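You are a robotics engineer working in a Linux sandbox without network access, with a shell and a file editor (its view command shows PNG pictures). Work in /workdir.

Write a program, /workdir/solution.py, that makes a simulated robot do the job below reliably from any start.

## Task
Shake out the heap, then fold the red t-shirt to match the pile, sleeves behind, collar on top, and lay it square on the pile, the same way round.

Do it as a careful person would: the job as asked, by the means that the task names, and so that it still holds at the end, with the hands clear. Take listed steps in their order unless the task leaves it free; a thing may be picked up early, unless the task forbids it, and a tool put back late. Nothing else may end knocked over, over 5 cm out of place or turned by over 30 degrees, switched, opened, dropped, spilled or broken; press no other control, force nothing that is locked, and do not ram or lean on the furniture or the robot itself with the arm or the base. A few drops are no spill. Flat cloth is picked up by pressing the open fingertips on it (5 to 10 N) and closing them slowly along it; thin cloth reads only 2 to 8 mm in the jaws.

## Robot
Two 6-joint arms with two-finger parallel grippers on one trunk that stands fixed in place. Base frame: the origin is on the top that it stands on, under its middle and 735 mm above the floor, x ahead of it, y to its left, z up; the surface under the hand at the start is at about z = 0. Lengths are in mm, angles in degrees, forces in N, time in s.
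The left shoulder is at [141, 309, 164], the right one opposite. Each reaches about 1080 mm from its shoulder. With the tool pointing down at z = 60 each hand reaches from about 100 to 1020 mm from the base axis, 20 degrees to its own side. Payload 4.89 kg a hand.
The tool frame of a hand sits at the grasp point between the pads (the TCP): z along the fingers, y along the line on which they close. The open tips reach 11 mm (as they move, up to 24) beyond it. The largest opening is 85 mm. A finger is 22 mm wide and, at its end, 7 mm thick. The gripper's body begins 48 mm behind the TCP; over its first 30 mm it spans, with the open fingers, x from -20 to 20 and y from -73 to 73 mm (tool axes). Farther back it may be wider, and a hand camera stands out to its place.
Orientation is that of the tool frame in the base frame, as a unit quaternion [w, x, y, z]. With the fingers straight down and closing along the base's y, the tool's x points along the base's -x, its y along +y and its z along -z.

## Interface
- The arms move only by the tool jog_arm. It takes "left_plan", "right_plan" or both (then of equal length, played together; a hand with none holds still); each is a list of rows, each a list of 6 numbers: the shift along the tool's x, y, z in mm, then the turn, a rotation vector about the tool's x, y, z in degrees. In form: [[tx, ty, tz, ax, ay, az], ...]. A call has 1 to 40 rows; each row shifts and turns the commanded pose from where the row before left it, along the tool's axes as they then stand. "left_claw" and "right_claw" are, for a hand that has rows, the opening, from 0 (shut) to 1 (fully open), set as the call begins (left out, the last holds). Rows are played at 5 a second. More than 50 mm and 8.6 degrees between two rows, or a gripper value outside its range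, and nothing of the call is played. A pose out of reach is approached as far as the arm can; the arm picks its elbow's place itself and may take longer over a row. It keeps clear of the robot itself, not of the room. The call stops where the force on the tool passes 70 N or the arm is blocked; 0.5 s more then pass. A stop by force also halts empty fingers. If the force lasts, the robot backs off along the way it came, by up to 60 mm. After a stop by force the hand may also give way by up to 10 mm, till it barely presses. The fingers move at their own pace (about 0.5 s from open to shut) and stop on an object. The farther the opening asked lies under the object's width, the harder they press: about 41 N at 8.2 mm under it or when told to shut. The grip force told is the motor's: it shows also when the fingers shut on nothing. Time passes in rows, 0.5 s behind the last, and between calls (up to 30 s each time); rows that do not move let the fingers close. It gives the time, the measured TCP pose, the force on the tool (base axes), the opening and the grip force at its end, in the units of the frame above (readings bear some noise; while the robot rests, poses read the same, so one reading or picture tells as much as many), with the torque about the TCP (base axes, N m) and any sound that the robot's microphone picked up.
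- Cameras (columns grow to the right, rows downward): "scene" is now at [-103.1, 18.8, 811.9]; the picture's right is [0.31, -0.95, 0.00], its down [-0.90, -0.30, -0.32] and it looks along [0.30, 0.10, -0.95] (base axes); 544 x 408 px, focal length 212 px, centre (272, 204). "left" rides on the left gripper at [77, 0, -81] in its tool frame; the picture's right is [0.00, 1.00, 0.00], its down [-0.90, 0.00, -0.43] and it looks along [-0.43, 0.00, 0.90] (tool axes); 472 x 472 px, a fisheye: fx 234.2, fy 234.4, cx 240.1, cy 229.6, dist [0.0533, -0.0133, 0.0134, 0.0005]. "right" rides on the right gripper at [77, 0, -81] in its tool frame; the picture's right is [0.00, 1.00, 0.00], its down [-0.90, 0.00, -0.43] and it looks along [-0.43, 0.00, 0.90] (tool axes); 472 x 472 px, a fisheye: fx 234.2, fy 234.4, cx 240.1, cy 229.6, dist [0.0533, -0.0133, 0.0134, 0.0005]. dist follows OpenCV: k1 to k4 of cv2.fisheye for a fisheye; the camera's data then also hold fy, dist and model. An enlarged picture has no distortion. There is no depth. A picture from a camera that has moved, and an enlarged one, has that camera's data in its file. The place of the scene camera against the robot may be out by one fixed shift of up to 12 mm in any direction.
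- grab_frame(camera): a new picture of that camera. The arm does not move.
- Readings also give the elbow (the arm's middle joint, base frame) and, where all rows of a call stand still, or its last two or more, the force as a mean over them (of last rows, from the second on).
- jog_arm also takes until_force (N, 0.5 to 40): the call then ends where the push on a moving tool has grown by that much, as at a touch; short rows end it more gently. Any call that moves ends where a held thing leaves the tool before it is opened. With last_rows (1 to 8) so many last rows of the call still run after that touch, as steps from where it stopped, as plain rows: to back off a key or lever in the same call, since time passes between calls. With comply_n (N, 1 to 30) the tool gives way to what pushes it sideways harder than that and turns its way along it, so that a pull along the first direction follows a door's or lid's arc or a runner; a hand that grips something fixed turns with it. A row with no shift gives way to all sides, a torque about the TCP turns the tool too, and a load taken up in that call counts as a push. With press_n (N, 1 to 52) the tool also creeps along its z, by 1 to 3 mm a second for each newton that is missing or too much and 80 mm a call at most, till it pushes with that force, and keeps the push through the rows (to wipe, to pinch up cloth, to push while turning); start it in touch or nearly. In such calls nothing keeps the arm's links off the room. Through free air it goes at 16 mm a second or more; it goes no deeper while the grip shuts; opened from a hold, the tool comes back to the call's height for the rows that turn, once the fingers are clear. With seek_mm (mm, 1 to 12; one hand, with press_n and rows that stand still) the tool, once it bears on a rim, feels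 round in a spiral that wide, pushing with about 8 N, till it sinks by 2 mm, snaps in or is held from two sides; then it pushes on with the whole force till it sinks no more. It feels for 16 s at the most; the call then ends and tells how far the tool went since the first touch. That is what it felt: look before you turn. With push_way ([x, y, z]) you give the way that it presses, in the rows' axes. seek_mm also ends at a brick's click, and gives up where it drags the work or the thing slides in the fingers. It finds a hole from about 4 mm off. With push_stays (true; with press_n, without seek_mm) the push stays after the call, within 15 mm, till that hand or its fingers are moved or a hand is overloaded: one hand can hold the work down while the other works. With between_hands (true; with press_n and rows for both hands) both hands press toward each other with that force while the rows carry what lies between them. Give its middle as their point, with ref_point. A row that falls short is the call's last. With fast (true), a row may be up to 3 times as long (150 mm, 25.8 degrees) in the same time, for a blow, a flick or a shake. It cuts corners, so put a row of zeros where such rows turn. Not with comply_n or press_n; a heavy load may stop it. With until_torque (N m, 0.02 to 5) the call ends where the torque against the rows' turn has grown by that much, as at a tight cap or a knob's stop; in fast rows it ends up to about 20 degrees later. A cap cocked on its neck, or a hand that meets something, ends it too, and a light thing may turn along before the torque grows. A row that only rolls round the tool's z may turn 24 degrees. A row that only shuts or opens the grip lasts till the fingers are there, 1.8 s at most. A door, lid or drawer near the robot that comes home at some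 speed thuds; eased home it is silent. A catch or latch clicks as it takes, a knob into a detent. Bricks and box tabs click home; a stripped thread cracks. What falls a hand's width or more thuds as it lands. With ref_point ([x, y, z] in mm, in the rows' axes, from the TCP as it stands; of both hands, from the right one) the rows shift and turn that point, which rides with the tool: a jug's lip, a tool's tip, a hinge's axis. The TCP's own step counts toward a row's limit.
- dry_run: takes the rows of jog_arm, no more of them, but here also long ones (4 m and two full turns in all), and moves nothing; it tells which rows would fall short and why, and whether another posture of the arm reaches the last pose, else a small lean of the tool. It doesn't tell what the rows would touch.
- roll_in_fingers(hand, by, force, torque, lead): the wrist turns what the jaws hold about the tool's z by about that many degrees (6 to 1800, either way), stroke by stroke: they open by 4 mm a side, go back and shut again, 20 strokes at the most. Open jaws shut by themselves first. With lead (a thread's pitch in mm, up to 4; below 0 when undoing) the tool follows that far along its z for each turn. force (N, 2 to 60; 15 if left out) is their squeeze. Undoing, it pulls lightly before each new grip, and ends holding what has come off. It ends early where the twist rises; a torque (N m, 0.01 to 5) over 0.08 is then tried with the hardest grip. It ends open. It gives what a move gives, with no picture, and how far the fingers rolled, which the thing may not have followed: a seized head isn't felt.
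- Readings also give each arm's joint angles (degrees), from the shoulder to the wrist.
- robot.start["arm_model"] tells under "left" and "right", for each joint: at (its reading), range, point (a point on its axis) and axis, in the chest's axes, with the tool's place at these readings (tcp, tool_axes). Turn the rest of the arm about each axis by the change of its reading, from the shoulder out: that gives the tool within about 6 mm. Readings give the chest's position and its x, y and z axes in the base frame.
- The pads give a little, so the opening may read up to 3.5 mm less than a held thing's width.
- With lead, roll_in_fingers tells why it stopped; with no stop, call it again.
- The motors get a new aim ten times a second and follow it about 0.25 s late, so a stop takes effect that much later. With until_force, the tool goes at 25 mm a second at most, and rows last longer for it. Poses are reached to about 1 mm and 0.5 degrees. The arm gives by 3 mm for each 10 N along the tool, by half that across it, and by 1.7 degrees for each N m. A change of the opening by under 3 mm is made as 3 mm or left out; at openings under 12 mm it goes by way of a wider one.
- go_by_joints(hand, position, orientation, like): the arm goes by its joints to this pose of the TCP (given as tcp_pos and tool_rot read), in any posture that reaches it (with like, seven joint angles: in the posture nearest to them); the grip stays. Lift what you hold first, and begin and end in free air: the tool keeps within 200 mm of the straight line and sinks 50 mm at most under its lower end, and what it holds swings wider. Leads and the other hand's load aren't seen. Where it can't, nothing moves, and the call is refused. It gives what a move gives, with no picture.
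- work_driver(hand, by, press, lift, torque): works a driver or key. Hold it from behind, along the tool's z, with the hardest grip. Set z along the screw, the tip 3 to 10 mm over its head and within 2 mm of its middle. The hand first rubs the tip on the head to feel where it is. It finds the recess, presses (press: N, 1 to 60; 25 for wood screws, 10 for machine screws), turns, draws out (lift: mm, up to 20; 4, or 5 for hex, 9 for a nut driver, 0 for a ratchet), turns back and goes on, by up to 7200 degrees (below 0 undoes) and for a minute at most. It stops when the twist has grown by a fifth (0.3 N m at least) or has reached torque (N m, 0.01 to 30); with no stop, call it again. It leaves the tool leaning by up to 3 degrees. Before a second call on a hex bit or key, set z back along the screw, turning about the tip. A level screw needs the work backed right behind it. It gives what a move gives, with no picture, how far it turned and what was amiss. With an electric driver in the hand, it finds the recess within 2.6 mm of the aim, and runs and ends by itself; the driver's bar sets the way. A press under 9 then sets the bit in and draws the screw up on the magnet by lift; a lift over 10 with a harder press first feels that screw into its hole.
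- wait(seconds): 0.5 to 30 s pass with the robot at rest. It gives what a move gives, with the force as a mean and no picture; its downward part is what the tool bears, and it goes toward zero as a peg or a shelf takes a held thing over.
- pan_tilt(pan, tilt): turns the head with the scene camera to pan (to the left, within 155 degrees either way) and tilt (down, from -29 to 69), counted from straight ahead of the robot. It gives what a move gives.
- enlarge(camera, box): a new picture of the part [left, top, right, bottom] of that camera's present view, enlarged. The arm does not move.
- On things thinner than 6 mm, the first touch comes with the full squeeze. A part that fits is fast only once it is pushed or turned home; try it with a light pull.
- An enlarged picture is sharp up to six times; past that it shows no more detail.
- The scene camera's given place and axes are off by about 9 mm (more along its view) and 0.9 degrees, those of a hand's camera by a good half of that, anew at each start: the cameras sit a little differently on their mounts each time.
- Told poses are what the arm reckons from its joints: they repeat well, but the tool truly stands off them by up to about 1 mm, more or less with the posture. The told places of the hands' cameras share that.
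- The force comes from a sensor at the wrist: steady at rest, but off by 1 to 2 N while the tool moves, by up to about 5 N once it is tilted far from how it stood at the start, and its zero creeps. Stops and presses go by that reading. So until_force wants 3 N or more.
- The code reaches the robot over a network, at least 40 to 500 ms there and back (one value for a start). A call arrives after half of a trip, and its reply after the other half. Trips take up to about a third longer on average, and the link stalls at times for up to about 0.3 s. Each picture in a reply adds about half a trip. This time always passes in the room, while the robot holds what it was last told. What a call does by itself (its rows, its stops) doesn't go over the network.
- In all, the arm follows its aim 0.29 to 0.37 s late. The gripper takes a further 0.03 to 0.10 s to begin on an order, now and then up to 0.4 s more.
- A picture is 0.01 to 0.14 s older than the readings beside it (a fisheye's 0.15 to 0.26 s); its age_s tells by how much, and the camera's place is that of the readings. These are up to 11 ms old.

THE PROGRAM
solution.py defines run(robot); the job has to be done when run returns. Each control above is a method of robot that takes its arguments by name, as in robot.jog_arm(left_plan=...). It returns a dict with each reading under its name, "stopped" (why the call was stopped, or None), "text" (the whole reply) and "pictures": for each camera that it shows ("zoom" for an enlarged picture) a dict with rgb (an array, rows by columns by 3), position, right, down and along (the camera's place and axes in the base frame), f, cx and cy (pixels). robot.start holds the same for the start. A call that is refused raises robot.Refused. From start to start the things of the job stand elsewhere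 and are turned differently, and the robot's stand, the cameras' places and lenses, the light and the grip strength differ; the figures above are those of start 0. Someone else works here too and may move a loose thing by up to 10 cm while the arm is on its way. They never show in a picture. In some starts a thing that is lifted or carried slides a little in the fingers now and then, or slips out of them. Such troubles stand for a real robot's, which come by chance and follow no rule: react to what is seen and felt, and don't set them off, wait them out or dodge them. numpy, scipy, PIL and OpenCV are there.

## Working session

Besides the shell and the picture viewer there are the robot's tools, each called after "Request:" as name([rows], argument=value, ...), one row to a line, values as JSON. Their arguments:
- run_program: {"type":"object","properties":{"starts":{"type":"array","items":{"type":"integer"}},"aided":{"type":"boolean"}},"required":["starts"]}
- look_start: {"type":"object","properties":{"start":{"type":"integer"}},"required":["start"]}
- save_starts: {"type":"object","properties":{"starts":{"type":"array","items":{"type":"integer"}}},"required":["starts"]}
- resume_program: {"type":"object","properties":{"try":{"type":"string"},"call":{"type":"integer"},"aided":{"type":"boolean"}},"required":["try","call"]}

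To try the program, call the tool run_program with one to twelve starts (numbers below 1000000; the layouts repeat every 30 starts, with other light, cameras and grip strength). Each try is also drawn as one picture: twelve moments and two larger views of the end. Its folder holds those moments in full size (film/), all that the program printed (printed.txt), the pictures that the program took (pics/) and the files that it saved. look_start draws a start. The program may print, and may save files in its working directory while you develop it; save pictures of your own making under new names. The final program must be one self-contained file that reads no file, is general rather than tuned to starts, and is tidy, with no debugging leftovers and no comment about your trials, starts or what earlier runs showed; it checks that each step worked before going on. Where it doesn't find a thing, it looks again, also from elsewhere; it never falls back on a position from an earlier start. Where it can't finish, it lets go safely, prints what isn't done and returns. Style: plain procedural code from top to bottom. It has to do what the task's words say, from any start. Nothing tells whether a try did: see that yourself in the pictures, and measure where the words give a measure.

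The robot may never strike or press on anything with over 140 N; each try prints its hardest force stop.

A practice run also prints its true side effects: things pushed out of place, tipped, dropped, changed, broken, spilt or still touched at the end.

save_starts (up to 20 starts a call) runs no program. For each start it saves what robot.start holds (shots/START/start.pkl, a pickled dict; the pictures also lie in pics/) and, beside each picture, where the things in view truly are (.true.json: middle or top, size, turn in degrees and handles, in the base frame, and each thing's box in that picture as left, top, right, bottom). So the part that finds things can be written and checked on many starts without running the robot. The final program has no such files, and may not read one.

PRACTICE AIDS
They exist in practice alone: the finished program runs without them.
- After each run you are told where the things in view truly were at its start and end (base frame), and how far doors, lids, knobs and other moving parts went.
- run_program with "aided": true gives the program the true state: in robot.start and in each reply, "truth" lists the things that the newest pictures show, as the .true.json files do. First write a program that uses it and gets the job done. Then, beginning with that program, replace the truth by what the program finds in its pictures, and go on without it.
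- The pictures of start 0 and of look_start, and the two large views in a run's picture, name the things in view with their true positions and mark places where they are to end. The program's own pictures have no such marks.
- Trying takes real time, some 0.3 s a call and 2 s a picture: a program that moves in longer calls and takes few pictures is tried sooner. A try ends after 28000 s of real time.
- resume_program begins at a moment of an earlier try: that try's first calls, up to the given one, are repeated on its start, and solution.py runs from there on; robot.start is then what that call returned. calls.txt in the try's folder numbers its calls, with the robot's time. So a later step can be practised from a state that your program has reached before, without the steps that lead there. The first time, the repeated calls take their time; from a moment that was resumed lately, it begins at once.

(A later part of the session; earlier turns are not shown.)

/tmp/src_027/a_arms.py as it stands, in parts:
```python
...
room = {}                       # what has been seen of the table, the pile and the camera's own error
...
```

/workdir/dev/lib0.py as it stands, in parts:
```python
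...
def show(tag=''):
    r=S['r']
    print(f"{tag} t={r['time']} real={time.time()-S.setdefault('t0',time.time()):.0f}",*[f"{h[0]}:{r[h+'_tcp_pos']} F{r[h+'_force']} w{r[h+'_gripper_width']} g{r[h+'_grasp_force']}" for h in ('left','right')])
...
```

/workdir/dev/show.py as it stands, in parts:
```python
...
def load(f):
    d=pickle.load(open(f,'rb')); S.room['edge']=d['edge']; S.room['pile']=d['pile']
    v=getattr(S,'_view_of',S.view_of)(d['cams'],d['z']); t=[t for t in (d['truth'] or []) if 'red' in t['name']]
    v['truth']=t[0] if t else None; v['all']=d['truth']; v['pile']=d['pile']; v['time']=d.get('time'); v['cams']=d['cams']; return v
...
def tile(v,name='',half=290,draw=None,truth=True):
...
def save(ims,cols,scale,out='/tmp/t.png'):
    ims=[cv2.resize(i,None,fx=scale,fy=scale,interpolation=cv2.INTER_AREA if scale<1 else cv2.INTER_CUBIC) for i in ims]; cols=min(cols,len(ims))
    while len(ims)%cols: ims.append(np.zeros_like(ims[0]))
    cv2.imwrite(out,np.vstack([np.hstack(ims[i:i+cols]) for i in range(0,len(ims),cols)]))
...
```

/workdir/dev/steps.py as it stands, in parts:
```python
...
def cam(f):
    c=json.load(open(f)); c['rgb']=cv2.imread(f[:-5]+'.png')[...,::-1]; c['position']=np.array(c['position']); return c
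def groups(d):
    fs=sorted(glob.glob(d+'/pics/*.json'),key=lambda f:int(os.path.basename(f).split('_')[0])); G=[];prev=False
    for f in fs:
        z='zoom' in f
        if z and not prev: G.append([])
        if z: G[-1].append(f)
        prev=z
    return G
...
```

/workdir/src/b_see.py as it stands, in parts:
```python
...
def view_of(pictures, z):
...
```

```bash
cd /workdir; cat src/d_open.py; cat build.sh; cat dev/steps.py; cat dev/ev2.py
```

```text
# ---------------------------------------------------------------- shaking out
# A line is where the two hands hold the cloth: x, y, z, the heading from the right to the left one, and their distance.

def line_now():
    left, right = pose("left")[0], pose("right")[0]
    return np.array([*(left + right) / 2, 90 + wrap(heading(left - right) - 90), distance(left, right)])


def twists_of(grips):
    """Each hand's yaw against the line between the two."""
    return {h: bearing(h, p) + wrap(yaw_of(rot) - bearing(h, p)) - line_now()[3] for h, (p, rot) in grips.items()}


def on_line(line, twists, lean=0):
    """The hands' poses at the line's ends; they turn with it as far as their wrists allow."""
    poses = {}
    for h in HANDS:
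        p = line[:3] + at(SIDE[h] * line[4] / 2 * along(line[3]), 0)
        yaw = np.clip(line[3] + twists[h], bearing(h, p) - 150, bearing(h, p) + 150)
        poses[h] = p, leaning(down(yaw), along(line[3] - 90), lean)
    return apart(poses)


def through(lines, twists):
    """Stations along the lines, close enough that the hands keep their distance as they go round."""
    stations, last = [], line_now()
    for line in np.array(lines, float):
        count = int(abs(line[3] - last[3]) // 35) + 1
        stations += [on_line(last + (line - last) * k / count, twists) for k in range(1, count + 1)]
        last = line
    return stations


def carry(robot, lines, twists, ease=5):
    move(robot, through(lines, twists), opening=0, ease=ease)
    check_hold(HANDS)


def lifted(by):
    return line_now() + (0, 0, by, 0, 0)


def stretch(robot, step):
    """Draws the hands apart till the cloth between them is just taut."""
    way = at(along(line_now()[3]), 0)
    slack = np.subtract(now["right_force"], now["left_force"]) @ way
    for _ in range(20):
        pull = np.subtract(now["right_force"], now["left_force"]) @ way - slack
        if pull > 1.3 or line_now()[4] > 520:
            break
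        play(robot, {h: [shifted(pose(h), SIDE[h] * way * (step if pull < 0.7 else 6))] for h in HANDS})
        check_hold(HANDS)
    return line_now()[4]


def clear_of_pile(half_width, from_x=0):
    """The y at which something of this half width lies beside the pile's board, or beside its part beyond an x."""
    board = GRID[room["board"]]
    return min(-115, board[board[:, 0] > from_x, 1].min(initial=500) - 25 - half_width)


def spot_at(tip, inset=16, way=None):
    """The point to pinch a corner at, further in where it lies by the pile, and the way along which to shut the fingers."""
    points = [np.minimum(tip["at"] + depth * tip["inward"], (room["edge"] - 18, 450)) for depth in range(inset, 70, 4)]
    xy = next((p for p in points if support(p) == 0), points[-1])
    way = tip["inward"] if way is None else way
    return at(xy, support(xy)), way if way @ tip["inward"] > 0 else -way


def left_and_right(a, b):
    return dict(zip(HANDS, sorted((a, b), key=lambda spot: -spot[0][1])))


def hang_by_one(robot, tips):
    """Lifts the shirt by the first of the tips in reach, shakes it and draws it out on the table."""
    pinch(robot, [{"right": spot_at(tip)} for tip in tips], 36)
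    start, yaw = pose("right")[0], yaw_of(pose("right")[1])
    rising = [shifted(pose("right"), 90 * UP), hover("right", at(start[:2] * 0.8 + WORK * 0.2, 380), yaw),
              hover("right", (410, -130, 670), 20)]
    move(robot, [{"right": p} for p in rising], opening=0, ease=3)
    shake(robot, ["right"], (-60, 0, -120), 4)
    move(robot, [{"right": hover("right", p, 0)} for p in ((410, -60, 530), (410, -550, 55), (410, -600, 15))], ease=5)
    let_go(robot, ["right"], (0, -1))
    return [pose("right")[0][:2]]


def hang_by_two(robot, pairs):
    """Lifts the shirt by the first pair of tips in reach, shakes it slack, pulls it taut and lays it out."""
    choices = [left_and_right(*(spot_at(tip, way=along(heading(a["at"] - b["at"]) + 90)) for tip in (a, b))) for a, b in pairs]
    twists = twists_of(pinch(robot, choices, 36))
    span, y = line_now()[4], clear_of_pile(230)
    carry(robot, [lifted(100), (410, y + 30, 530, 90, min(span - 10, 220))], twists, ease=3)
    shake(robot, HANDS, (-50, 0, -110), 3)
    carry(robot, [(400, y, 470, 90, span - 15)], twists, ease=3)
    span = stretch(robot, 14)
    shake(robot, HANDS, (-25, 0, -70), 2)
    y, end = clear_of_pile(max(span / 2 + 55, 215)), room["edge"] - 50
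    drop = 400 if span < 380 else 330
    carry(robot, [(end - drop + 20, y, drop + 10, 90, span)], twists)
    carry(robot, [(end - 50, y, 52, 90, span), (end, y, 8, 90, span)], twists)
    let_go(robot, HANDS, (1, 0))
    return [pose(h)[0][:2] for h in HANDS]


def hang_by_shoulders(robot, view, frame):
    """Lets the hem hang free, so that the front and the back come to lie in line with each other."""
    outline = to_frame(frame, view["outline"])
    tops = [(outline[np.abs(outline[:, 1] - v) < 6, 0].max(initial=300), v) for v in (120, -120)]
    return hang_by_two(robot, [[{"at": top, "inward": -along(frame[2])} for top in to_table(frame, tops)]])


def hang_by_hem(robot, view, corners):
    """Lifts the shirt by its hem, shakes it and draws it over the table's edge till it lies on its front.

    Where that would need crossed arms it is laid down sideways, from where the hands can take it the other way round.
    """
    toward_collar = frame_on(view, corners)[2]
    line = toward_collar + (-90 if view["front"] else 90)
    spots = [spot_at(corner, 21, along(toward_collar)) for corner in corners]
    left, right = sorted(spots, key=lambda spot: -spot[0][:2] @ along(line))
    choices = [{"left": left, "right": right}, {"left": right, "right": left}]
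    grips = pinch(robot, choices if abs(wrap(line - 85)) < 115 else choices[1:], 32)
    twists, y = twists_of(grips), min(clear_of_pile(165), clear_of_pile(205, from_x=400))
    carry(robot, [lifted(100), (440, y - 20, 490, 90, line_now()[4] - 12)], twists)
    span = stretch(robot, 7)
    shake(robot, HANDS, (0, 0, -70), 2)
    if distance(grips["left"][0], left[0]) < distance(grips["left"][0], right[0]):
        beyond, end = room["edge"] + 45, room["edge"] - SHIRT_LENGTH + 14
        carry(robot, [(beyond, y, 470, 90, span), (beyond, y, 260, 90, span)], twists)
        carry(robot, [(end + 110, y, 45, 90, span), (end + 40, y, 25, 90, span), (end, y, 6, 90, span)], twists)
        let_go(robot, HANDS, (-1, 0))
        return [pose(h)[0][:2] for h in HANDS]
    for line in (165, 15, 150, 30):
        way = along(line + 90) * np.sign(along(line + 90)[1])
        lines = [(*((390, -90) - back * way), z, line, span) for back, z in ((350, 410), (50, 52), (0, 8))]
        try:
            stations = through(lines, twists)
        except Trouble:
            continue
        if in_reach(robot, stations):
            carry(robot, lines[:1], twists)
            carry(robot, lines[1:], twists)
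            let_go(robot, HANDS, way)
            return [pose(h)[0][:2] for h in HANDS]
    raise Trouble("the hands cannot turn the shirt round")


def open_up(robot, view, held):
    """One more go at opening the shirt by what sticks out of it; `held` is where the hands let go of it last."""
    tips = tips_of(view)
    if len(tips) < 2:
        raise Trouble("the shirt shows no corners")
    a, b = max(combinations(tips, 2), key=lambda ab: distance(ab[0]["at"], ab[1]["at"]) - 200 * (ab[0]["blunt"] + ab[1]["blunt"]))
    across = along(heading(a["at"] - b["at"]) + 90)
    for tip in tips:
        tip["depth"] = abs((tip["at"] - a["at"]) @ across)
    apexes = sorted((t for t in tips if t["depth"] > 120), key=lambda t: 250 * t["blunt"] - t["depth"])
    if apexes and distance(a["at"], b["at"]) > 330:
        pairs = [(apex, end) for apex in apexes for end in sorted((a, b), key=lambda e: distance(e["at"], apex["at"]))
                 if distance(end["at"], apex["at"]) > 200]
        return hang_by_two(robot, pairs + [(a, b)])
    if distance(a["at"], b["at"]) > 400 and len(held) < 2:
        return hang_by_two(robot, [(a, b)])
    if len(held) == 1:
        return hang_by_one(robot, sorted(tips, key=lambda t: 200 * t["blunt"] - distance(t["at"], held[0])))
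    return hang_by_one(robot, sorted(tips, key=lambda t: t["blunt"]))


def shake_out(robot, first):
    """Works the shirt open till it lies flat on its front; gives the view of it and its frame."""
    held, done = [], []
    for _ in range(ROUNDS):
        view = look(robot, WORK if done else first)
        frame = lying_flat(view, leeway=max(0, done.count("hem") - 3) / 3)
        if frame is not None:
            return view, frame
        hem = find_hem(view, held if done[-1:] == ["hem"] else ())
        stuck = (done[-2:] == ["mishap"] * 2 or (done[-3:] == ["corners"] * 3 and not hem)
                 or (done[-1:] == ["shoulders"] and view["mask"].sum() < 112000)
                 or (done[-1:] == ["hem"] and len(done) > 7 and "afresh" not in done[-8:]))
        try:
            if stuck:
                tips = sorted(tips_of(view), key=lambda t: t["blunt"])
                held, step = hang_by_one(robot, tips[done.count("mishap") % 3:] + tips), "afresh"
            elif not hem:
                held, step = open_up(robot, view, held), "corners"
            elif done[-1:] == ["hem"] and not view["front"] and abs(frame_on(view, hem)[2]) < 20:
                held, step = hang_by_shoulders(robot, view, frame_on(view, hem)), "shoulders"
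            else:
                held, step = hang_by_hem(robot, view, hem), "hem"
        except (Trouble, robot.Refused) as trouble:
            print("trying again:", trouble)
            put_down(robot)
            held, step = [], "mishap"
        done.append(step)
    raise Trouble("the shirt would not come to lie flat")


def put_down(robot):
    """Lowers what still hangs from the fingers onto the free part of the table, and draws the hands up."""
    for _ in range(3):
        holding = [h for h in HANDS if holds(h)]
        if holding and max(pose(h)[0][2] for h in holding) > 70:
            half = min(line_now()[4], 260) / 2 * (len(holding) - 1)
            idle = {h: (np.array([500, WORK[1] + SIDE[h] * 400, 450]), down(0)) for h in HANDS}
            with suppress(Trouble, robot.Refused):
                move(robot, [apart(idle | {h: (at(WORK + (0, SIDE[h] * half), z), down(0)) for h in holding})
                             for z in (600, 40)], ease=3)
    with suppress(Trouble, robot.Refused):
        let_go(robot, HANDS, opening=50)
#!/bin/bash
cd /workdir; cat src/a_arms.py src/b_see.py src/c_shape.py src/d_open.py src/e_fold.py "$@" > solution.py; python3 -c "import solution" && wc -l solution.py
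"""flat / side1 / strip / packet plans of unaided runs"""
import sys,glob,json,os; sys.path.insert(0,'/workdir/dev')
import show,numpy as np,cv2
S=show.S
def cam(f):
    c=json.load(open(f)); c['rgb']=cv2.imread(f[:-5]+'.png')[...,::-1]; c['position']=np.array(c['position']); return c
def groups(d):
    fs=sorted(glob.glob(d+'/pics/*.json'),key=lambda f:int(os.path.basename(f).split('_')[0])); G=[];prev=False
    for f in fs:
        z='zoom' in f
        if z and not prev: G.append([])
        if z: G[-1].append(f)
        prev=z
    return G
if __name__=='__main__':
    S.room['edge']=630; ims=[]
    for d in sys.argv[1:]:
        G=groups(d); k=max(i for i,g in enumerate(G) if len(g)==1)
        for g,z in zip(G[k-3:k+1],(4,4,4,14)):
            v=S.view_of([cam(f) for f in g],z); v['truth']=None; ims.append(show.tile(v,d[-2:]+'/'+os.path.basename(g[0])[:3],260))
    show.save(ims,8 if len(ims)>16 else 4,0.38 if len(ims)>16 else 0.7)
"""independent end-state measure of an unaided run, camera fitted to the true board"""
import sys,glob,json,os; sys.path.insert(0,'/workdir/dev')
import show,numpy as np,cv2
from ev import measures
S=show.S
def cam(f):
    c=json.load(open(f)); c['rgb']=cv2.imread(f[:-5]+'.png')[...,::-1]; c['position']=np.array(c['position']); return c
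def truth(k):
    T={}
    for f in glob.glob(f'/workdir/shots/{k%30}/pics/*.true.json'):
        d=json.load(open(f)); d=d if isinstance(d,list) else d.get('things',d)
        for t in d: T[t['name']]=t
    return T
ims=[]
for d in sys.argv[1:]:
    k=int(d.split('start')[-1]); T=truth(k); g=lambda n:next(np.r_[t['centre'][:2],t['yaw']-90] for m,t in T.items() if n in m)
    pile,board=g('cream'),g('board'); fs=sorted(glob.glob(d+'/pics/*.json'),key=lambda f:int(os.path.basename(f).split('_')[0]))
    S.room.clear(); S.room['edge']=625
    err=None
    for f in [f for f in fs if 'right' in f][::-1][2:]:
        c=cam(f)
        if S.distance(c['position'][:2],pile[:2])>90 or c['along'][0]<0: continue
        b=S.board_in(c)
        if b is None or S.shirt_masks(S.plan_of([c],50))[0][b].sum()>2000: continue
        err=np.zeros(3)
        for _ in range(3):
            cc=dict(c,position=c['position']-err); m,l=S.board_edges(cc,S.board_in(cc))
            err+=np.r_[m-board[:2],(l/280-1)*(cc['position'][2]-10)]
        ref=dict(c,position=c['position']-err); cf,cs=S.pile_in(ref,S.board_in(ref)); break
    zs=[dict(cam(f),position=cam(f)['position']-err) for f in fs[-4:]]
    v=S.view_of(zs,66); v['truth']=None; off,size,turn,stick,fill,fr=measures(v,pile)
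    col=S.find_collar(v,S.to_table(fr,(-size[0]/2,0)))
    print(k,'off',np.round(off).astype(int),'size',np.round(size).astype(int),'turn %.0f'%turn,'stick',np.round(stick).astype(int),'fill %.2f'%fill,'collar',None if col is None else round(S.to_frame(fr,col)[1]),'| cream seen',np.round(cs),np.round(S.to_frame(pile,cf[:2])),'pics',len(fs),'err',np.round(S.down(0).inv().apply(err),1))
    def draw(im): cv2.polylines(im,[np.int32([show.px(p) for p in S.to_table(pile,[(114.5,94.5),(-114.5,94.5),(-114.5,-94.5),(114.5,-94.5)])])],True,(255,255,0),1)
    ims.append(show.tile(v,str(k),165,draw))
show.save(ims,4,1.15)
```

```bash
cd /workdir; cat runs/031_start79/printed.txt; echo; cat runs/031_start84/printed.txt; cat > dev/allv.py <<'E'
import sys,glob,json,os; sys.path.insert(0,'/workdir/dev')
import show,numpy as np,cv2
from steps import groups,cam
S=show.S
S.room['edge']=621; ims=[]
d=sys.argv[1]; a,b=int(sys.argv[2]),int(sys.argv[3])
G=groups(d); print(len(G))
for g in G[a:b]:
    v=S.view_of([cam(f) for f in g],4); v['truth']=None
    ims.append(show.tile(v,os.path.basename(g[0])[:3]+(' F' if v['front'] else ' B')+' %d'%(v['mask'].sum()//1000),330))
show.save(ims,6,0.42)
E
python3 dev/allv.py runs/031_start79 0 30; cat dev/show.py; head -c 1500 runs/031_start79/calls.txt
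```

```text
trying again: stopped in row 26 (right hand): the force on the tool passed its limit at 70 N (the readings are from after the stop); the commanded pose is now the measured one
trying again: the fingers get no hold on the cloth
this attempt failed: the shirt would not come to lie flat
this attempt failed: the shoulders are folded 166 mm wide
trying again: a hand fell short of its aim
trying again: a hand fell short of its aim
this attempt failed: the shirt does not lie neatly on the pile
trying again: the cloth is out of reach there
trying again: the cloth is out of reach there
this attempt failed: the shirt would not come to lie flat
not done: the shirt does not lie folded on the pile

trying again: the fingers get no hold on the cloth
trying again: the fingers get no hold on the cloth
this attempt failed: the shirt would not come to lie flat
this attempt failed: the shoulders are folded 167 mm wide
57
"""python3 dev/show.py view*.pkl [-c cols] [-s scale] -> /tmp/t.png ; plan views, x up, y left"""
import sys,pickle,os,argparse
sys.path.insert(0,'/workdir'); sys.path.insert(0,'/workdir/dev')
import numpy as np,cv2
import solution as S
def load(f):
    d=pickle.load(open(f,'rb')); S.room['edge']=d['edge']; S.room['pile']=d['pile']
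    v=getattr(S,'_view_of',S.view_of)(d['cams'],d['z']); t=[t for t in (d['truth'] or []) if 'red' in t['name']]
    v['truth']=t[0] if t else None; v['all']=d['truth']; v['pile']=d['pile']; v['time']=d.get('time'); v['cams']=d['cams']; return v
def px(p): return (int(round(p[1]-S.ORIGIN[1])),int(round(p[0]-S.ORIGIN[0])))
def crop(v,im,half=290):
    c=(v['outline'].min(0)+v['outline'].max(0))/2-S.ORIGIN
    big=cv2.copyMakeBorder(im,half,half,half,half,cv2.BORDER_CONSTANT); i,j=int(c[0]),int(c[1])
    return np.ascontiguousarray(big[i:i+2*half,j:j+2*half][::-1,::-1])
def tile(v,name='',half=290,draw=None,truth=True):
    im=np.ascontiguousarray(np.uint8(np.clip(v['plan'],0,255))[...,::-1])
    if truth and v['truth']:
        for k,c in enumerate(v['truth']['own_corners']): cv2.circle(im,px(c),5,(0,255,0) if k<2 else (255,100,0),2)
        cv2.circle(im,px(v['truth']['neck']),5,(255,255,255),2)
    if draw: draw(im)
    im=crop(v,im,half); c=(v['outline'].min(0)+v['outline'].max(0))/2
    s=f"{name} a{v['mask'].sum()//100} c{int(c[0])},{int(c[1])}"
    cv2.putText(im,s,(3,20),0,0.7,(0,0,0),4); cv2.putText(im,s,(3,20),0,0.7,(0,255,255),2); return im
def save(ims,cols,scale,out='/tmp/t.png'):
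    ims=[cv2.resize(i,None,fx=scale,fy=scale,interpolation=cv2.INTER_AREA if scale<1 else cv2.INTER_CUBIC) for i in ims]; cols=min(cols,len(ims))
    while len(ims)%cols: ims.append(np.zeros_like(ims[0]))
    cv2.imwrite(out,np.vstack([np.hstack(ims[i:i+cols]) for i in range(0,len(ims),cols)]))
def nm(f): return os.path.basename(os.path.dirname(os.path.abspath(f))).replace('_start','s')+'/'+os.path.basename(f)[4:-4]
if __name__=='__main__':
    p=argparse.ArgumentParser(); p.add_argument('files',nargs='+'); p.add_argument('-c',type=int,default=4); p.add_argument('-s',type=float,default=0.6); p.add_argument('-r',type=int,default=290); p.add_argument('-o',default='/tmp/t.png'); p.add_argument('-n',action='store_true')
    a=p.parse_args(); save([tile(load(f),nm(f),a.r,truth=not a.n) for f in a.files],a.c,a.s,a.o)
1 2.0 s jog_arm
2 2.0 s grab_frame
3 5.3 s jog_arm
4 5.3 s grab_frame
5 7.3 s jog_arm
6 7.4 s grab_frame
7 12.9 s jog_arm
8 13.0 s grab_frame
9 18.5 s jog_arm
10 18.6 s grab_frame
11 21.3 s jog_arm
12 21.4 s grab_frame
13 24.2 s jog_arm
14 24.2 s grab_frame
15 24.6 s enlarge
16 24.6 s enlarge
17 24.7 s enlarge
18 24.8 s enlarge
19 25.8 s dry_run
20 28.4 s jog_arm
21 30.4 s jog_arm
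22 32.5 s jog_arm
23 37.1 s jog_arm
24 41.3 s jog_arm
25 47.2 s jog_arm
26 49.0 s jog_arm
27 52.1 s jog_arm
28 52.1 s grab_frame
29 52.3 s enlarge
30 52.4 s enlarge
31 52.5 s enlarge
32 52.6 s enlarge
33 53.5 s dry_run
34 57.5 s jog_arm
35 59.6 s jog_arm
36 61.8 s jog_arm
37 65.8 s jog_arm
38 68.5 s jog_arm
39 70.2 s jog_arm
40 71.2 s jog_arm
41 72.0 s jog_arm
42 73.6 s jog_arm
43 76.0 s jog_arm
44 79.7 s jog_arm
45 81.8 s jog_arm
46 85.4 s jog_arm
47 85.5 s grab_frame
48 85.8 s enlarge
49 85.8 s enlarge
50 85.9 s enlarge
51 86.0 s enlarge
52 87.1 s dry_run
53 91.0 s jog_arm
54 93.0 s jog_arm
55 94.6 s jog_arm
56 98.5 s jog_arm
57 102.1 s jog_arm
58 104.0 s jog_arm
59 104.8 s jog_arm
60 105.7 s jog_arm
61 107.3 s jog_arm
62 109.7 s jog_arm
63 113.4 s jog_arm
64 115.4 s jog_arm
65 119.0 s jog_arm
66 119.1 s grab_frame
67 119.3 s enlarge
68 119.4 s enlarge
69 119.5 s enlarge
70 119.6 s enlarge
71 120.5 s dry_run
72 124.0 s jog_arm
73 126.0 s jog_arm
74 127.4 s jog_arm
75 132.2 s jog_arm
76 136.4 s jog_arm
77 142.4 s jog_arm
78 144.4 s jog_arm
79 147.5 s jog_arm
80 147.5 s grab_frame
81 147.8 s enlarge
```

View /tmp/t.png

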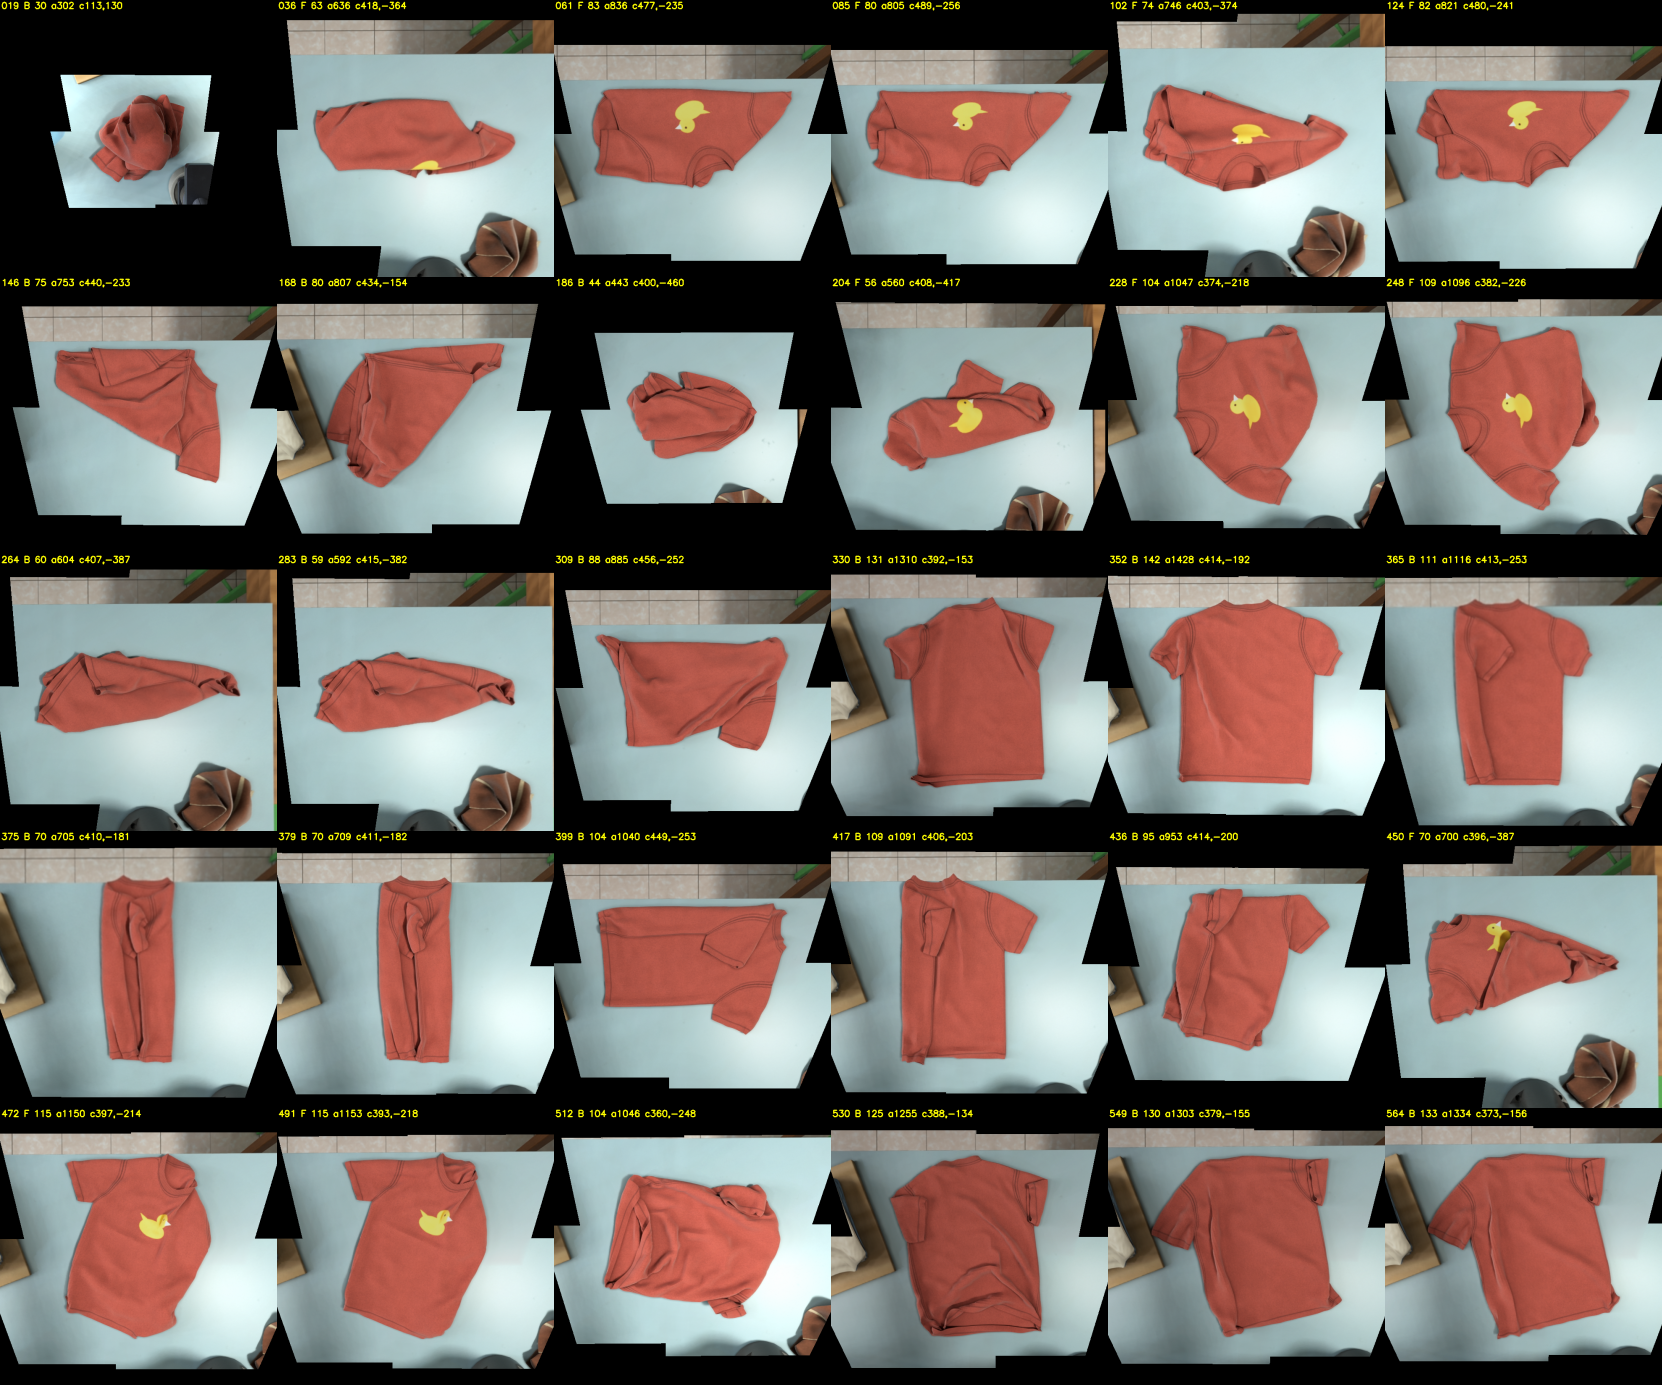

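```bash
cd /workdir; cat dev/tops.py; cat dev/stripm.py; cat dev/ev.py | head -40; nproc; free -g
```

```text
"""all on-pile views of unaided runs with the program's measures (camera fitted to true board)"""
import sys,glob,os,pickle
args=sys.argv[1:]; sys.argv=['x']
exec(open('/workdir/dev/ev2.py').read().split('ims=[]')[0])
import steps
ims=[];keep=[]
for d in args:
    k=int(d.split('start')[-1]); T=truth(k); g=lambda n:next(np.r_[t['centre'][:2],t['yaw']-90] for m,t in T.items() if n in m)
    pile,board=g('cream'),g('board'); fs=sorted(glob.glob(d+'/pics/*.json'),key=lambda f:int(os.path.basename(f).split('_')[0]))
    S.room.clear(); S.room['edge']=625; S.room['pile']=pile
    for f in [f for f in fs if 'right' in f][4:]:
        c=cam(f)
        if S.distance(c['position'][:2],pile[:2])>90 or c['along'][0]<0: continue
        b=S.board_in(c)
        if b is None: continue
        err=np.zeros(3)
        for _ in range(3):
            cc=dict(c,position=c['position']-err); m,l=S.board_edges(cc,S.board_in(cc)); err+=np.r_[m-board[:2],(l/280-1)*(cc['position'][2]-10)]
        break
    G=steps.groups(d); prev=None
    for g_ in G:
        c=cam(g_[0])
        if len(g_)==1: prev='pk'; pk=S.rectangle(S.view_of([dict(c,position=c['position']-err)],14)['outline'],0)[1]; continue
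        if prev=='pk' and S.distance(c['position'][:2],pile[:2])<90:
            v=S.view_of([dict(cam(f),position=cam(f)['position']-err) for f in g_],66); v['truth']=None; fr,size=S.rectangle(v['outline'],pile[2])
            top = S.ndimage.binary_erosion(v["mask"], iterations=10) & (np.linalg.norm(S.to_frame(fr, S.GRID) + (size[0] / 2, 0), axis=-1) > 88)
            n=f'{k}/'+os.path.basename(g_[0]).split('_')[0]
            print(n,'packet',np.round(pk).astype(int),'off',np.round(S.off_the_pile(v)).astype(int),'size',np.round(size).astype(int),'turn %.0f stick %.0f crease %.3f collar %.0f fill %.2f'%(fr[2]-pile[2],S.sticking_out(v,fr),S.creasing(v,top),S.collar_off_middle(v),v['mask'].sum()/size.prod()))
            def draw(im): cv2.polylines(im,[np.int32([show.px(p) for p in S.to_table(pile,[(114.5,94.5),(-114.5,94.5),(-114.5,-94.5),(114.5,-94.5)])])],True,(255,255,0),1)
            ims.append(show.tile(v,n,150,draw))
        else: prev=None
show.save(ims,*((7,0.75) if len(ims)>16 else (4,1.2)))
import sys,glob,re,os,pickle; sys.path.insert(0,'/workdir/dev')
import show,steps,numpy as np
S=show.S
def one(name,b,fr,top,a):
    e=np.array([[S.edge_at(b,fr,s,u) for u in (280,320,360)] for s in (1,-1)]).mean(1); o=S.to_frame(fr,b['outline']); mid=(e[0]-e[1])/2
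    c=S.find_collar(b,S.to_table(fr,(o[:,0].max()-3,mid)))
    tf,sz=S.rectangle(top['outline'],a); tc=S.find_collar(top,S.to_table(tf,(-sz[0]/2,0)))
    print(name,'strip w %.0f'%e.sum(),'hem w %.0f'%sum(S.edge_at(b,fr,s,40) for s in (1,-1)),'collar',None if c is None else round(S.to_frame(fr,c)[1]-mid),'| final w %.0f'%sz[1],'collar',None if tc is None else round(S.to_frame(tf,tc)[1]))
for d in sys.argv[1:]:
  if os.path.exists(d+'/log.txt'):
    for l in open(d+'/log.txt'):
        m=re.search(r'view (\d+)',l)
        if m: last=int(m.group(1))
        m=re.search(r'flat \[(.*)\]',l)
        if m: fr=np.array(m.group(1).split(),float); k0=last
        if 'fold_hem' in l and os.path.exists(f'{d}/view{k0+4:02d}.pkl'):
            t=show.load(f'{d}/view{k0+4:02d}.pkl'); one(d[-2:],show.load(f'{d}/view{k0+2:02d}.pkl'),fr,t,t['pile'][2])
  else:
    S.room['edge']=630; G=steps.groups(d); k=max(i for i,g in enumerate(G) if len(g)==1)
    V=[S.view_of([steps.cam(f) for f in g],z) for g,z in ((G[k-3],4),(G[k-1],4),(G[k+1],66))]; fr=S.lying_flat(V[0],2)
    if fr is not None: one(d[-2:],V[1],fr,V[2],5)
"""end-state measures from last view pkl (with truth)"""
import sys,glob; sys.path.insert(0,'/workdir/dev')
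import show,numpy as np,cv2
S=show.S
def measures(v,pile):
    o=S.to_frame(pile,v['outline']); off=np.r_[o.max(0),-o.min(0)]-np.tile((114.5,94.5),2)
    fr,size=S.rectangle(v['outline'],pile[2]); q=S.to_frame(fr,v['outline'])
    stick=[]
    for k,(ax,sg) in enumerate(((0,1),(1,1),(1,-1))):
        other=q[:,1-ax]; lim=size[1-ax]/2-22; prof=np.array([np.max(sg*q[np.abs(other-t)<1.5,ax],initial=0) for t in np.arange(-lim,lim,2)])
        stick.append(np.max(sg*q[:,ax])-np.median(prof))
    fill=v['mask'].sum()/size.prod()
    return off,size,S.wrap(fr[2]-pile[2]),np.array(stick),fill,fr
if __name__=='__main__':
    for d in sys.argv[1:]:
        fs=sorted(glob.glob(d+'/view*.pkl'))
        if not fs: continue
        v=show.load(fs[-1]); c=[t for t in v['all'] if 'cream' in t['name']]; t=v['truth']
        if not c or t['centre'][2]<50: print(d,'not on pile'); continue
        pile=np.r_[c[0]['centre'][:2],c[0]['yaw']-90]; off,size,turn,stick,fill,fr=measures(v,pile)
        print(d[5:],'off',np.round(off).astype(int),'size',np.round(size).astype(int),'turn %.0f'%turn,'stick',np.round(stick).astype(int),'fill %.2f'%fill,'neck',np.round(S.to_frame(fr,t['neck'][:2])).astype(int),int(t['neck'][2]),'top',t['top_z'],'hem',np.round(S.to_frame(fr,np.array(t['own_corners'])[:2,:2])).astype(int).tolist(), 'tsize',t.get('size'))
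2
               total        used        free      shared  buff/cache   available
Mem:               3           0           3           0           0           3
Swap:              0           0           0
```

```bash
cd /workdir; python3 dev/allv.py runs/031_start79 30 57; for d in runs/031_start*; do echo == $d; cat $d/printed.txt | cut -c1-100; tail -1 $d/calls.txt; done
```

```text
57
== runs/031_start78
150 293.7 s enlarge
== runs/031_start79
trying again: stopped in row 26 (right hand): the force on the tool passed its limit at 70 N (the re
trying again: the fingers get no hold on the cloth
this attempt failed: the shirt would not come to lie flat
this attempt failed: the shoulders are folded 166 mm wide
trying again: a hand fell short of its aim
trying again: a hand fell short of its aim
this attempt failed: the shirt does not lie neatly on the pile
trying again: the cloth is out of reach there
trying again: the cloth is out of reach there
this attempt failed: the shirt would not come to lie flat
not done: the shirt does not lie folded on the pile
941 1698.6 s jog_arm
== runs/031_start80
132 269.2 s enlarge
== runs/031_start81
this attempt failed: the shirt does not lie neatly on the pile
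this attempt failed: the folded shirt measures [222. 221.]
532 1005.2 s enlarge
== runs/031_start82
148 330.0 s enlarge
== runs/031_start83
152 300.4 s enlarge
== runs/031_start84
trying again: the fingers get no hold on the cloth
trying again: the fingers get no hold on the cloth
this attempt failed: the shirt would not come to lie flat
this attempt failed: the shoulders are folded 167 mm wide
460 901.6 s enlarge
== runs/031_start85
this attempt failed: the collar is not in the middle
261 484.6 s enlarge
== runs/031_start86
this attempt failed: the folded shirt measures [224. 212.]
this attempt failed: the folded shirt measures [213. 215.]
this attempt failed: the shirt does not lie neatly on the pile
this attempt failed: the collar is not in the middle
not done: the shirt does not lie folded on the pile
638 1331.8 s jog_arm
== runs/031_start87
150 304.7 s enlarge
== runs/031_start88
152 283.3 s enlarge
== runs/031_start89
this attempt failed: the folded shirt measures [237. 212.]
this attempt failed: a side of the shirt does not stay folded
420 797.2 s enlarge
```

View /tmp/t.png

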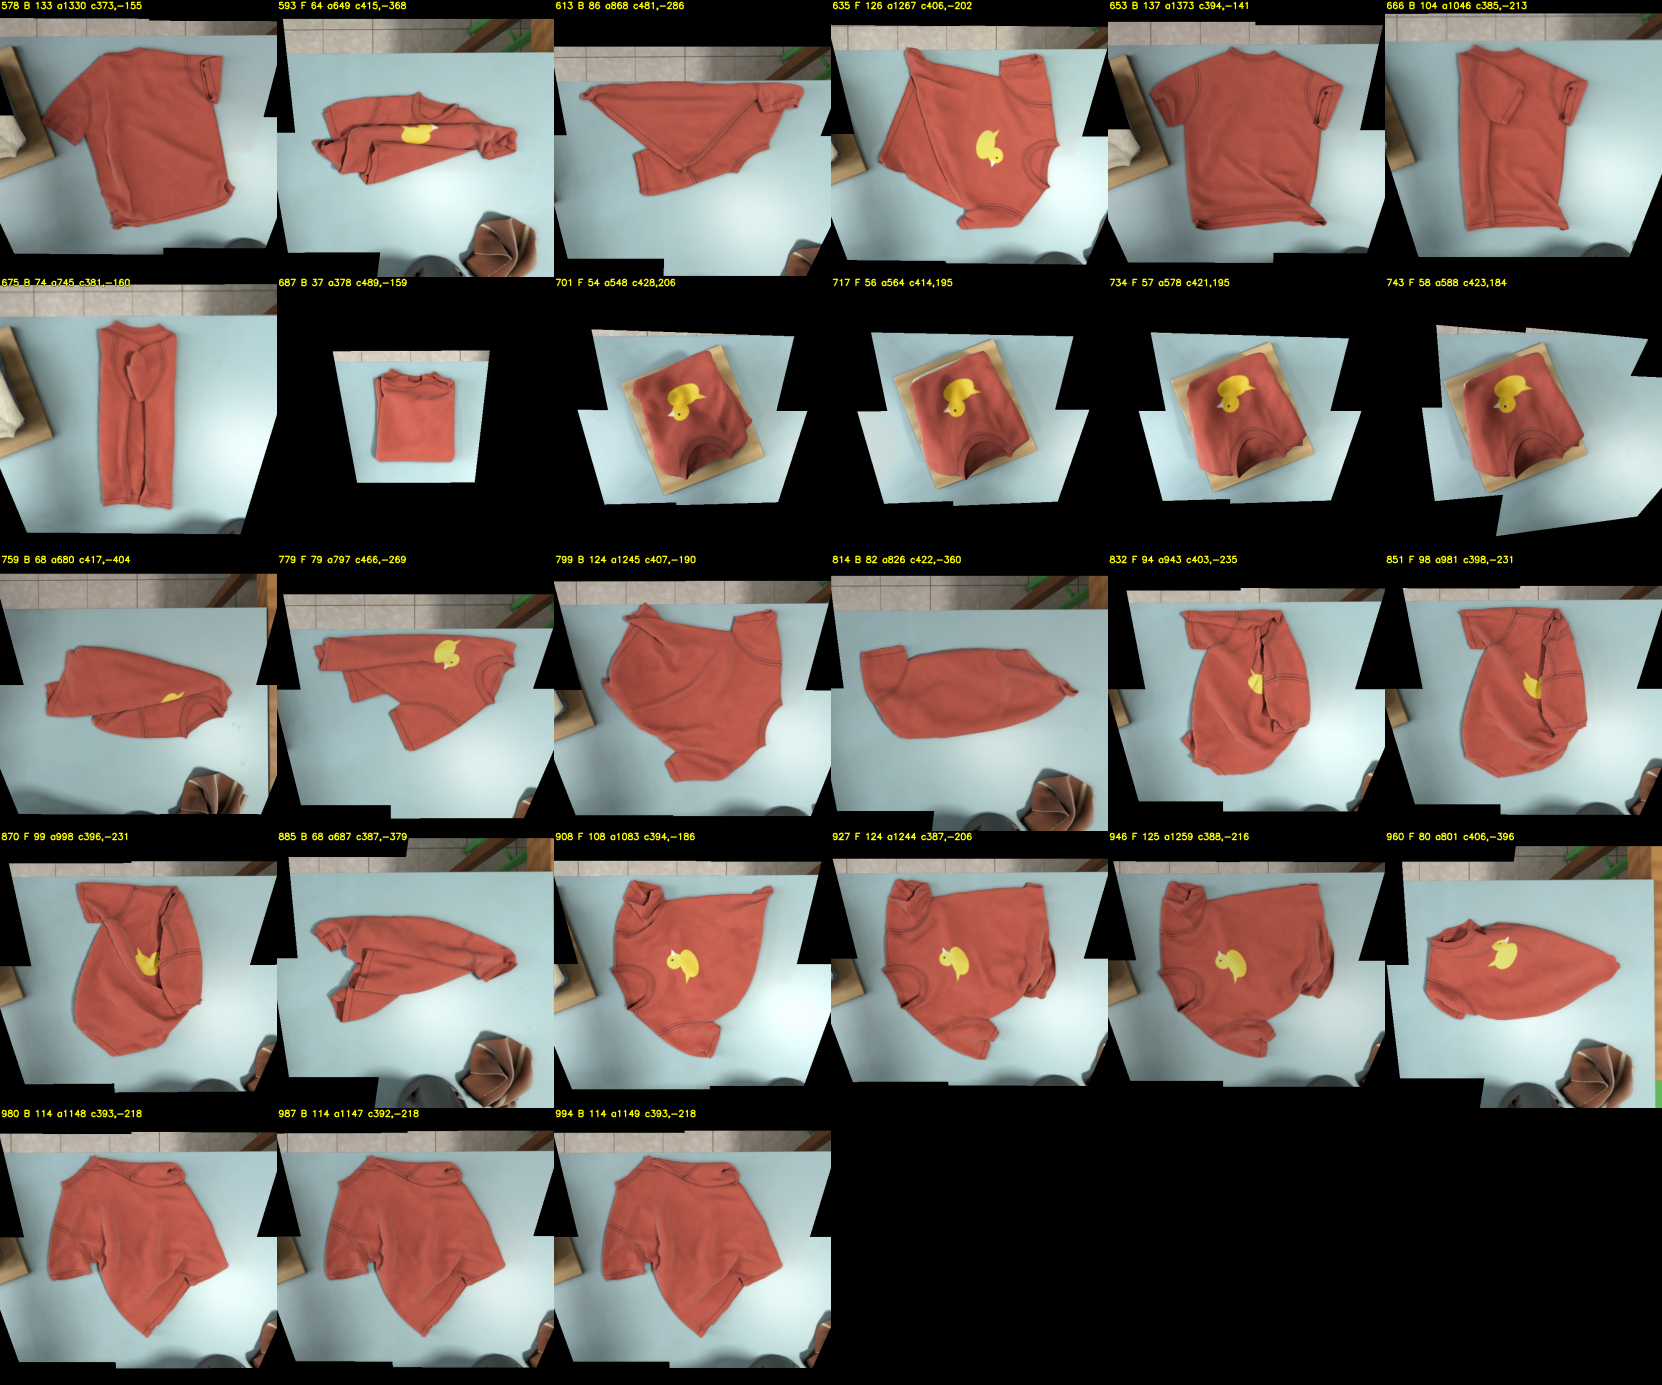

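```bash
cd /workdir; (python3 dev/tops.py runs/031_start* > /tmp/tops031.txt; cp /tmp/t.png /tmp/tops031.png; python3 dev/tops.py runs/027_start* > /tmp/tops027.txt; cp /tmp/t.png /tmp/tops027.png); cat /tmp/tops027.txt /tmp/tops031.txt; python3 - <<'E'
import json,glob
for k in range(30):
    T={}
    for f in glob.glob(f'/workdir/shots/{k}/pics/*.true.json'):
        d=json.load(open(f)); d=d if isinstance(d,list) else d.get('things',d)
        for t in d: T[t['name']]=t
    t=next(t for m,t in T.items() if 'cream' in m); print(k,k+60,[round(x) for x in t['centre'][:2]],round(t['yaw']-90),end=' | ')
E
```

```text
66/184 packet [218 189] off [ 5  6  1 11] size [231 204] turn 6 stick 9 crease 0.069 collar 2 fill 0.88
67/179 packet [224 177] off [ 4  6  2 -2] size [234 192] turn -1 stick 7 crease 0.030 collar 2 fill 0.90
68/176 packet [221 176] off [1 9 2 3] size [227 199] turn -7 stick 12 crease 0.111 collar 7 fill 0.85
69/213 packet [216 183] off [-2  4 10  2] size [236 196] turn 1 stick 5 crease 0.028 collar 2 fill 0.90
70/161 packet [216 190] off [  5  10 -10   5] size [221 204] turn 1 stick 7 crease 0.076 collar 4 fill 0.88
71/199 packet [223 179] off [ 6 -1  1  4] size [237 192] turn -1 stick 11 crease 0.060 collar 2 fill 0.88
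72/318 packet [214 194] off [ 2 12 -1 -1] size [231 200] turn -1 stick 8 crease 0.067 collar 3 fill 0.88
73/138 packet [216 185] off [-2  4 -3 -1] size [222 193] turn 2 stick 10 crease 0.046 collar 11 fill 0.88
74/183 packet [218 186] off [ 6  1 -1  5] size [230 192] turn 4 stick 4 crease 0.026 collar 2 fill 0.90
75/161 packet [221 184] off [1 6 7 9] size [236 205] turn 1 stick 7 crease 0.116 collar 12 fill 0.88
76/183 packet [217 181] off [0 3 3 5] size [232 197] turn -1 stick 8 crease 0.040 collar 1 fill 0.87
77/205 packet [214 187] off [ 5  5 -9 -3] size [225 191] turn 1 stick 3 crease 0.046 collar 21 fill 0.91
78/180 packet [222 182] off [7 1 7 3] size [240 193] turn 3 stick 6 crease 0.031 collar 4 fill 0.90
79/701 packet [215 183] off [ 9 10 -7 16] size [228 215] turn 2 stick 13 crease 0.069 collar 13 fill 0.83
79/717 packet [215 183] off [-4 18  9  9] size [228 217] turn 5 stick 14 crease 0.058 collar 0 fill 0.85
79/734 packet [215 183] off [-1 26 -3 13] size [224 228] turn 2 stick 13 crease 0.049 collar 1 fill 0.85
79/743 packet [215 183] off [-1 28 -2 16] size [224 232] turn 2 stick 14 crease 0.049 collar 2 fill 0.84
80/160 packet [219 191] off [2 5 6 5] size [237 199] turn -0 stick 7 crease 0.069 collar 17 fill 0.90
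81/176 packet [205 193] off [ 4 23 -4  4] size [225 216] turn 2 stick 11 crease 0.042 collar 14 fill 0.86
81/195 packet [205 193] off [-10  29   5   3] size [224 222] turn 0 stick 12 crease 0.028 collar 18 fill 0.86
81/213 packet [205 193] off [-10  36   2   5] size [221 231] turn 0 stick 12 crease 0.029 collar 3 fill 0.85
81/223 packet [205 193] off [-10  37   1   6] size [221 232] turn 0 stick 12 crease 0.029 collar 3 fill 0.85
81/327 packet [218 190] off [13 12 -1 19] size [230 223] turn 6 stick 21 crease 0.039 collar 11 fill 0.83
81/344 packet [218 190] off [-1 33 -2  3] size [225 225] turn 1 stick 12 crease 0.028 collar 5 fill 0.85
81/361 packet [218 190] off [-2 25 -2  7] size [222 221] turn 3 stick 10 crease 0.027 collar 1 fill 0.86
81/370 packet [218 190] off [-2 27 -2  6] size [222 222] turn 2 stick 10 crease 0.026 collar 0 fill 0.86
81/583 packet [221 180] off [ 22  13 -14   1] size [235 203] turn 1 stick 12 crease 0.044 collar 2 fill 0.85
82/178 packet [224 191] off [ 8 16  8  0] size [242 205] turn -2 stick 9 crease 0.026 collar 13 fill 0.86
83/163 packet [217 179] off [ 1 -2 -1 -6] size [229 181] turn -0 stick 3 crease 0.078 collar 7 fill 0.93
83/181 packet [217 179] off [-8  3  7 -5] size [229 187] turn 1 stick 5 crease 0.069 collar 12 fill 0.90
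84/509 packet [219 182] off [ 1  2 10  5] size [236 194] turn 5 stick 12 crease 0.046 collar 9 fill 0.88
85/168 packet [220 188] off [5 9 4 4] size [238 202] turn -1 stick 11 crease 0.049 collar 24 fill 0.88
85/178 packet [220 188] off [4 9 3 5] size [237 202] turn -1 stick 11 crease 0.050 collar 25 fill 0.88
85/300 packet [220 182] off [-1  5  7  4] size [233 197] turn -5 stick 9 crease 0.040 collar 18 fill 0.89
86/165 packet [221 187] off [ 6 12  4  4] size [239 203] turn -3 stick 9 crease 0.080 collar 22 fill 0.87
86/183 packet [221 187] off [-1 12 -2 11] size [224 212] turn 3 stick 9 crease 0.083 collar 11 fill 0.89
86/192 packet [221 187] off [ 0 11 -2 11] size [224 211] turn 4 stick 10 crease 0.076 collar 13 fill 0.89
86/484 packet [219 197] off [12 15 -9  6] size [231 209] turn 1 stick 9 crease 0.088 collar 6 fill 0.90
86/501 packet [219 197] off [ 4 34 -9 10] size [224 233] turn 1 stick 15 crease 0.094 collar 11 fill 0.87
86/518 packet [219 197] off [  6  28 -11  19] size [221 236] turn 2 stick 9 crease 0.081 collar inf fill 0.88
86/527 packet [219 197] off [  7  31 -11  20] size [221 241] turn 2 stick 10 crease 0.082 collar inf fill 0.88
86/678 packet [221 191] off [11 11 -8 10] size [233 208] turn -2 stick 14 crease 0.055 collar 14 fill 0.87
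86/694 packet [221 191] off [ 6 10 -4  1] size [228 201] turn 2 stick 8 crease 0.065 collar 18 fill 0.90
87/160 packet [223 192] off [1 8 9 3] size [236 199] turn -2 stick 7 crease 0.034 collar inf fill 0.89
87/179 packet [223 192] off [-3  6 10 12] size [236 207] turn 0 stick 8 crease 0.027 collar 14 fill 0.88
88/181 packet [218 189] off [ 6 12  2 -4] size [237 196] turn -2 stick 5 crease 0.050 collar 2 fill 0.90
89/188 packet [219 203] off [ 3  9  7 14] size [238 213] turn 1 stick 6 crease 0.048 collar 10 fill 0.88
89/198 packet [219 203] off [ 3  9  7 14] size [238 213] turn 1 stick 6 crease 0.043 collar 9 fill 0.88
89/467 packet [223 187] off [ 3 14  2 -2] size [234 200] turn -2 stick 5 crease 0.038 collar 7 fill 0.90
0 60 [419, 274] -9 | 1 61 [348, 295] 7 | 2 62 [408, 309] 5 | 3 63 [396, 247] 5 | 4 64 [384, 213] -9 | 5 65 [423, 260] 6 | 6 66 [353, 308] 10 | 7 67 [419, 290] 21 | 8 68 [439, 182] 9 | 9 69 [460, 284] 0 | 10 70 [373, 273] 5 | 11 71 [402, 284] 6 | 12 72 [367, 298] 16 | 13 73 [394, 254] 2 | 14 74 [407, 306] -3 | 15 75 [401, 282] 10 | 16 76 [396, 249] 17 | 17 77 [366, 290] -15 | 18 78 [445, 220] -6 | 19 79 [419, 190] 22 | 20 80 [374, 281] -12 | 21 81 [408, 267] 30 | 22 82 [360, 288] -11 | 23 83 [401, 221] -11 | 24 84 [405, 206] -6 | 25 85 [441, 277] 5 | 26 86 [389, 238] 4 | 27 87 [398, 321] 1 | 28 88 [377, 200] 6 | 29 89 [388, 274] 3 | 
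```

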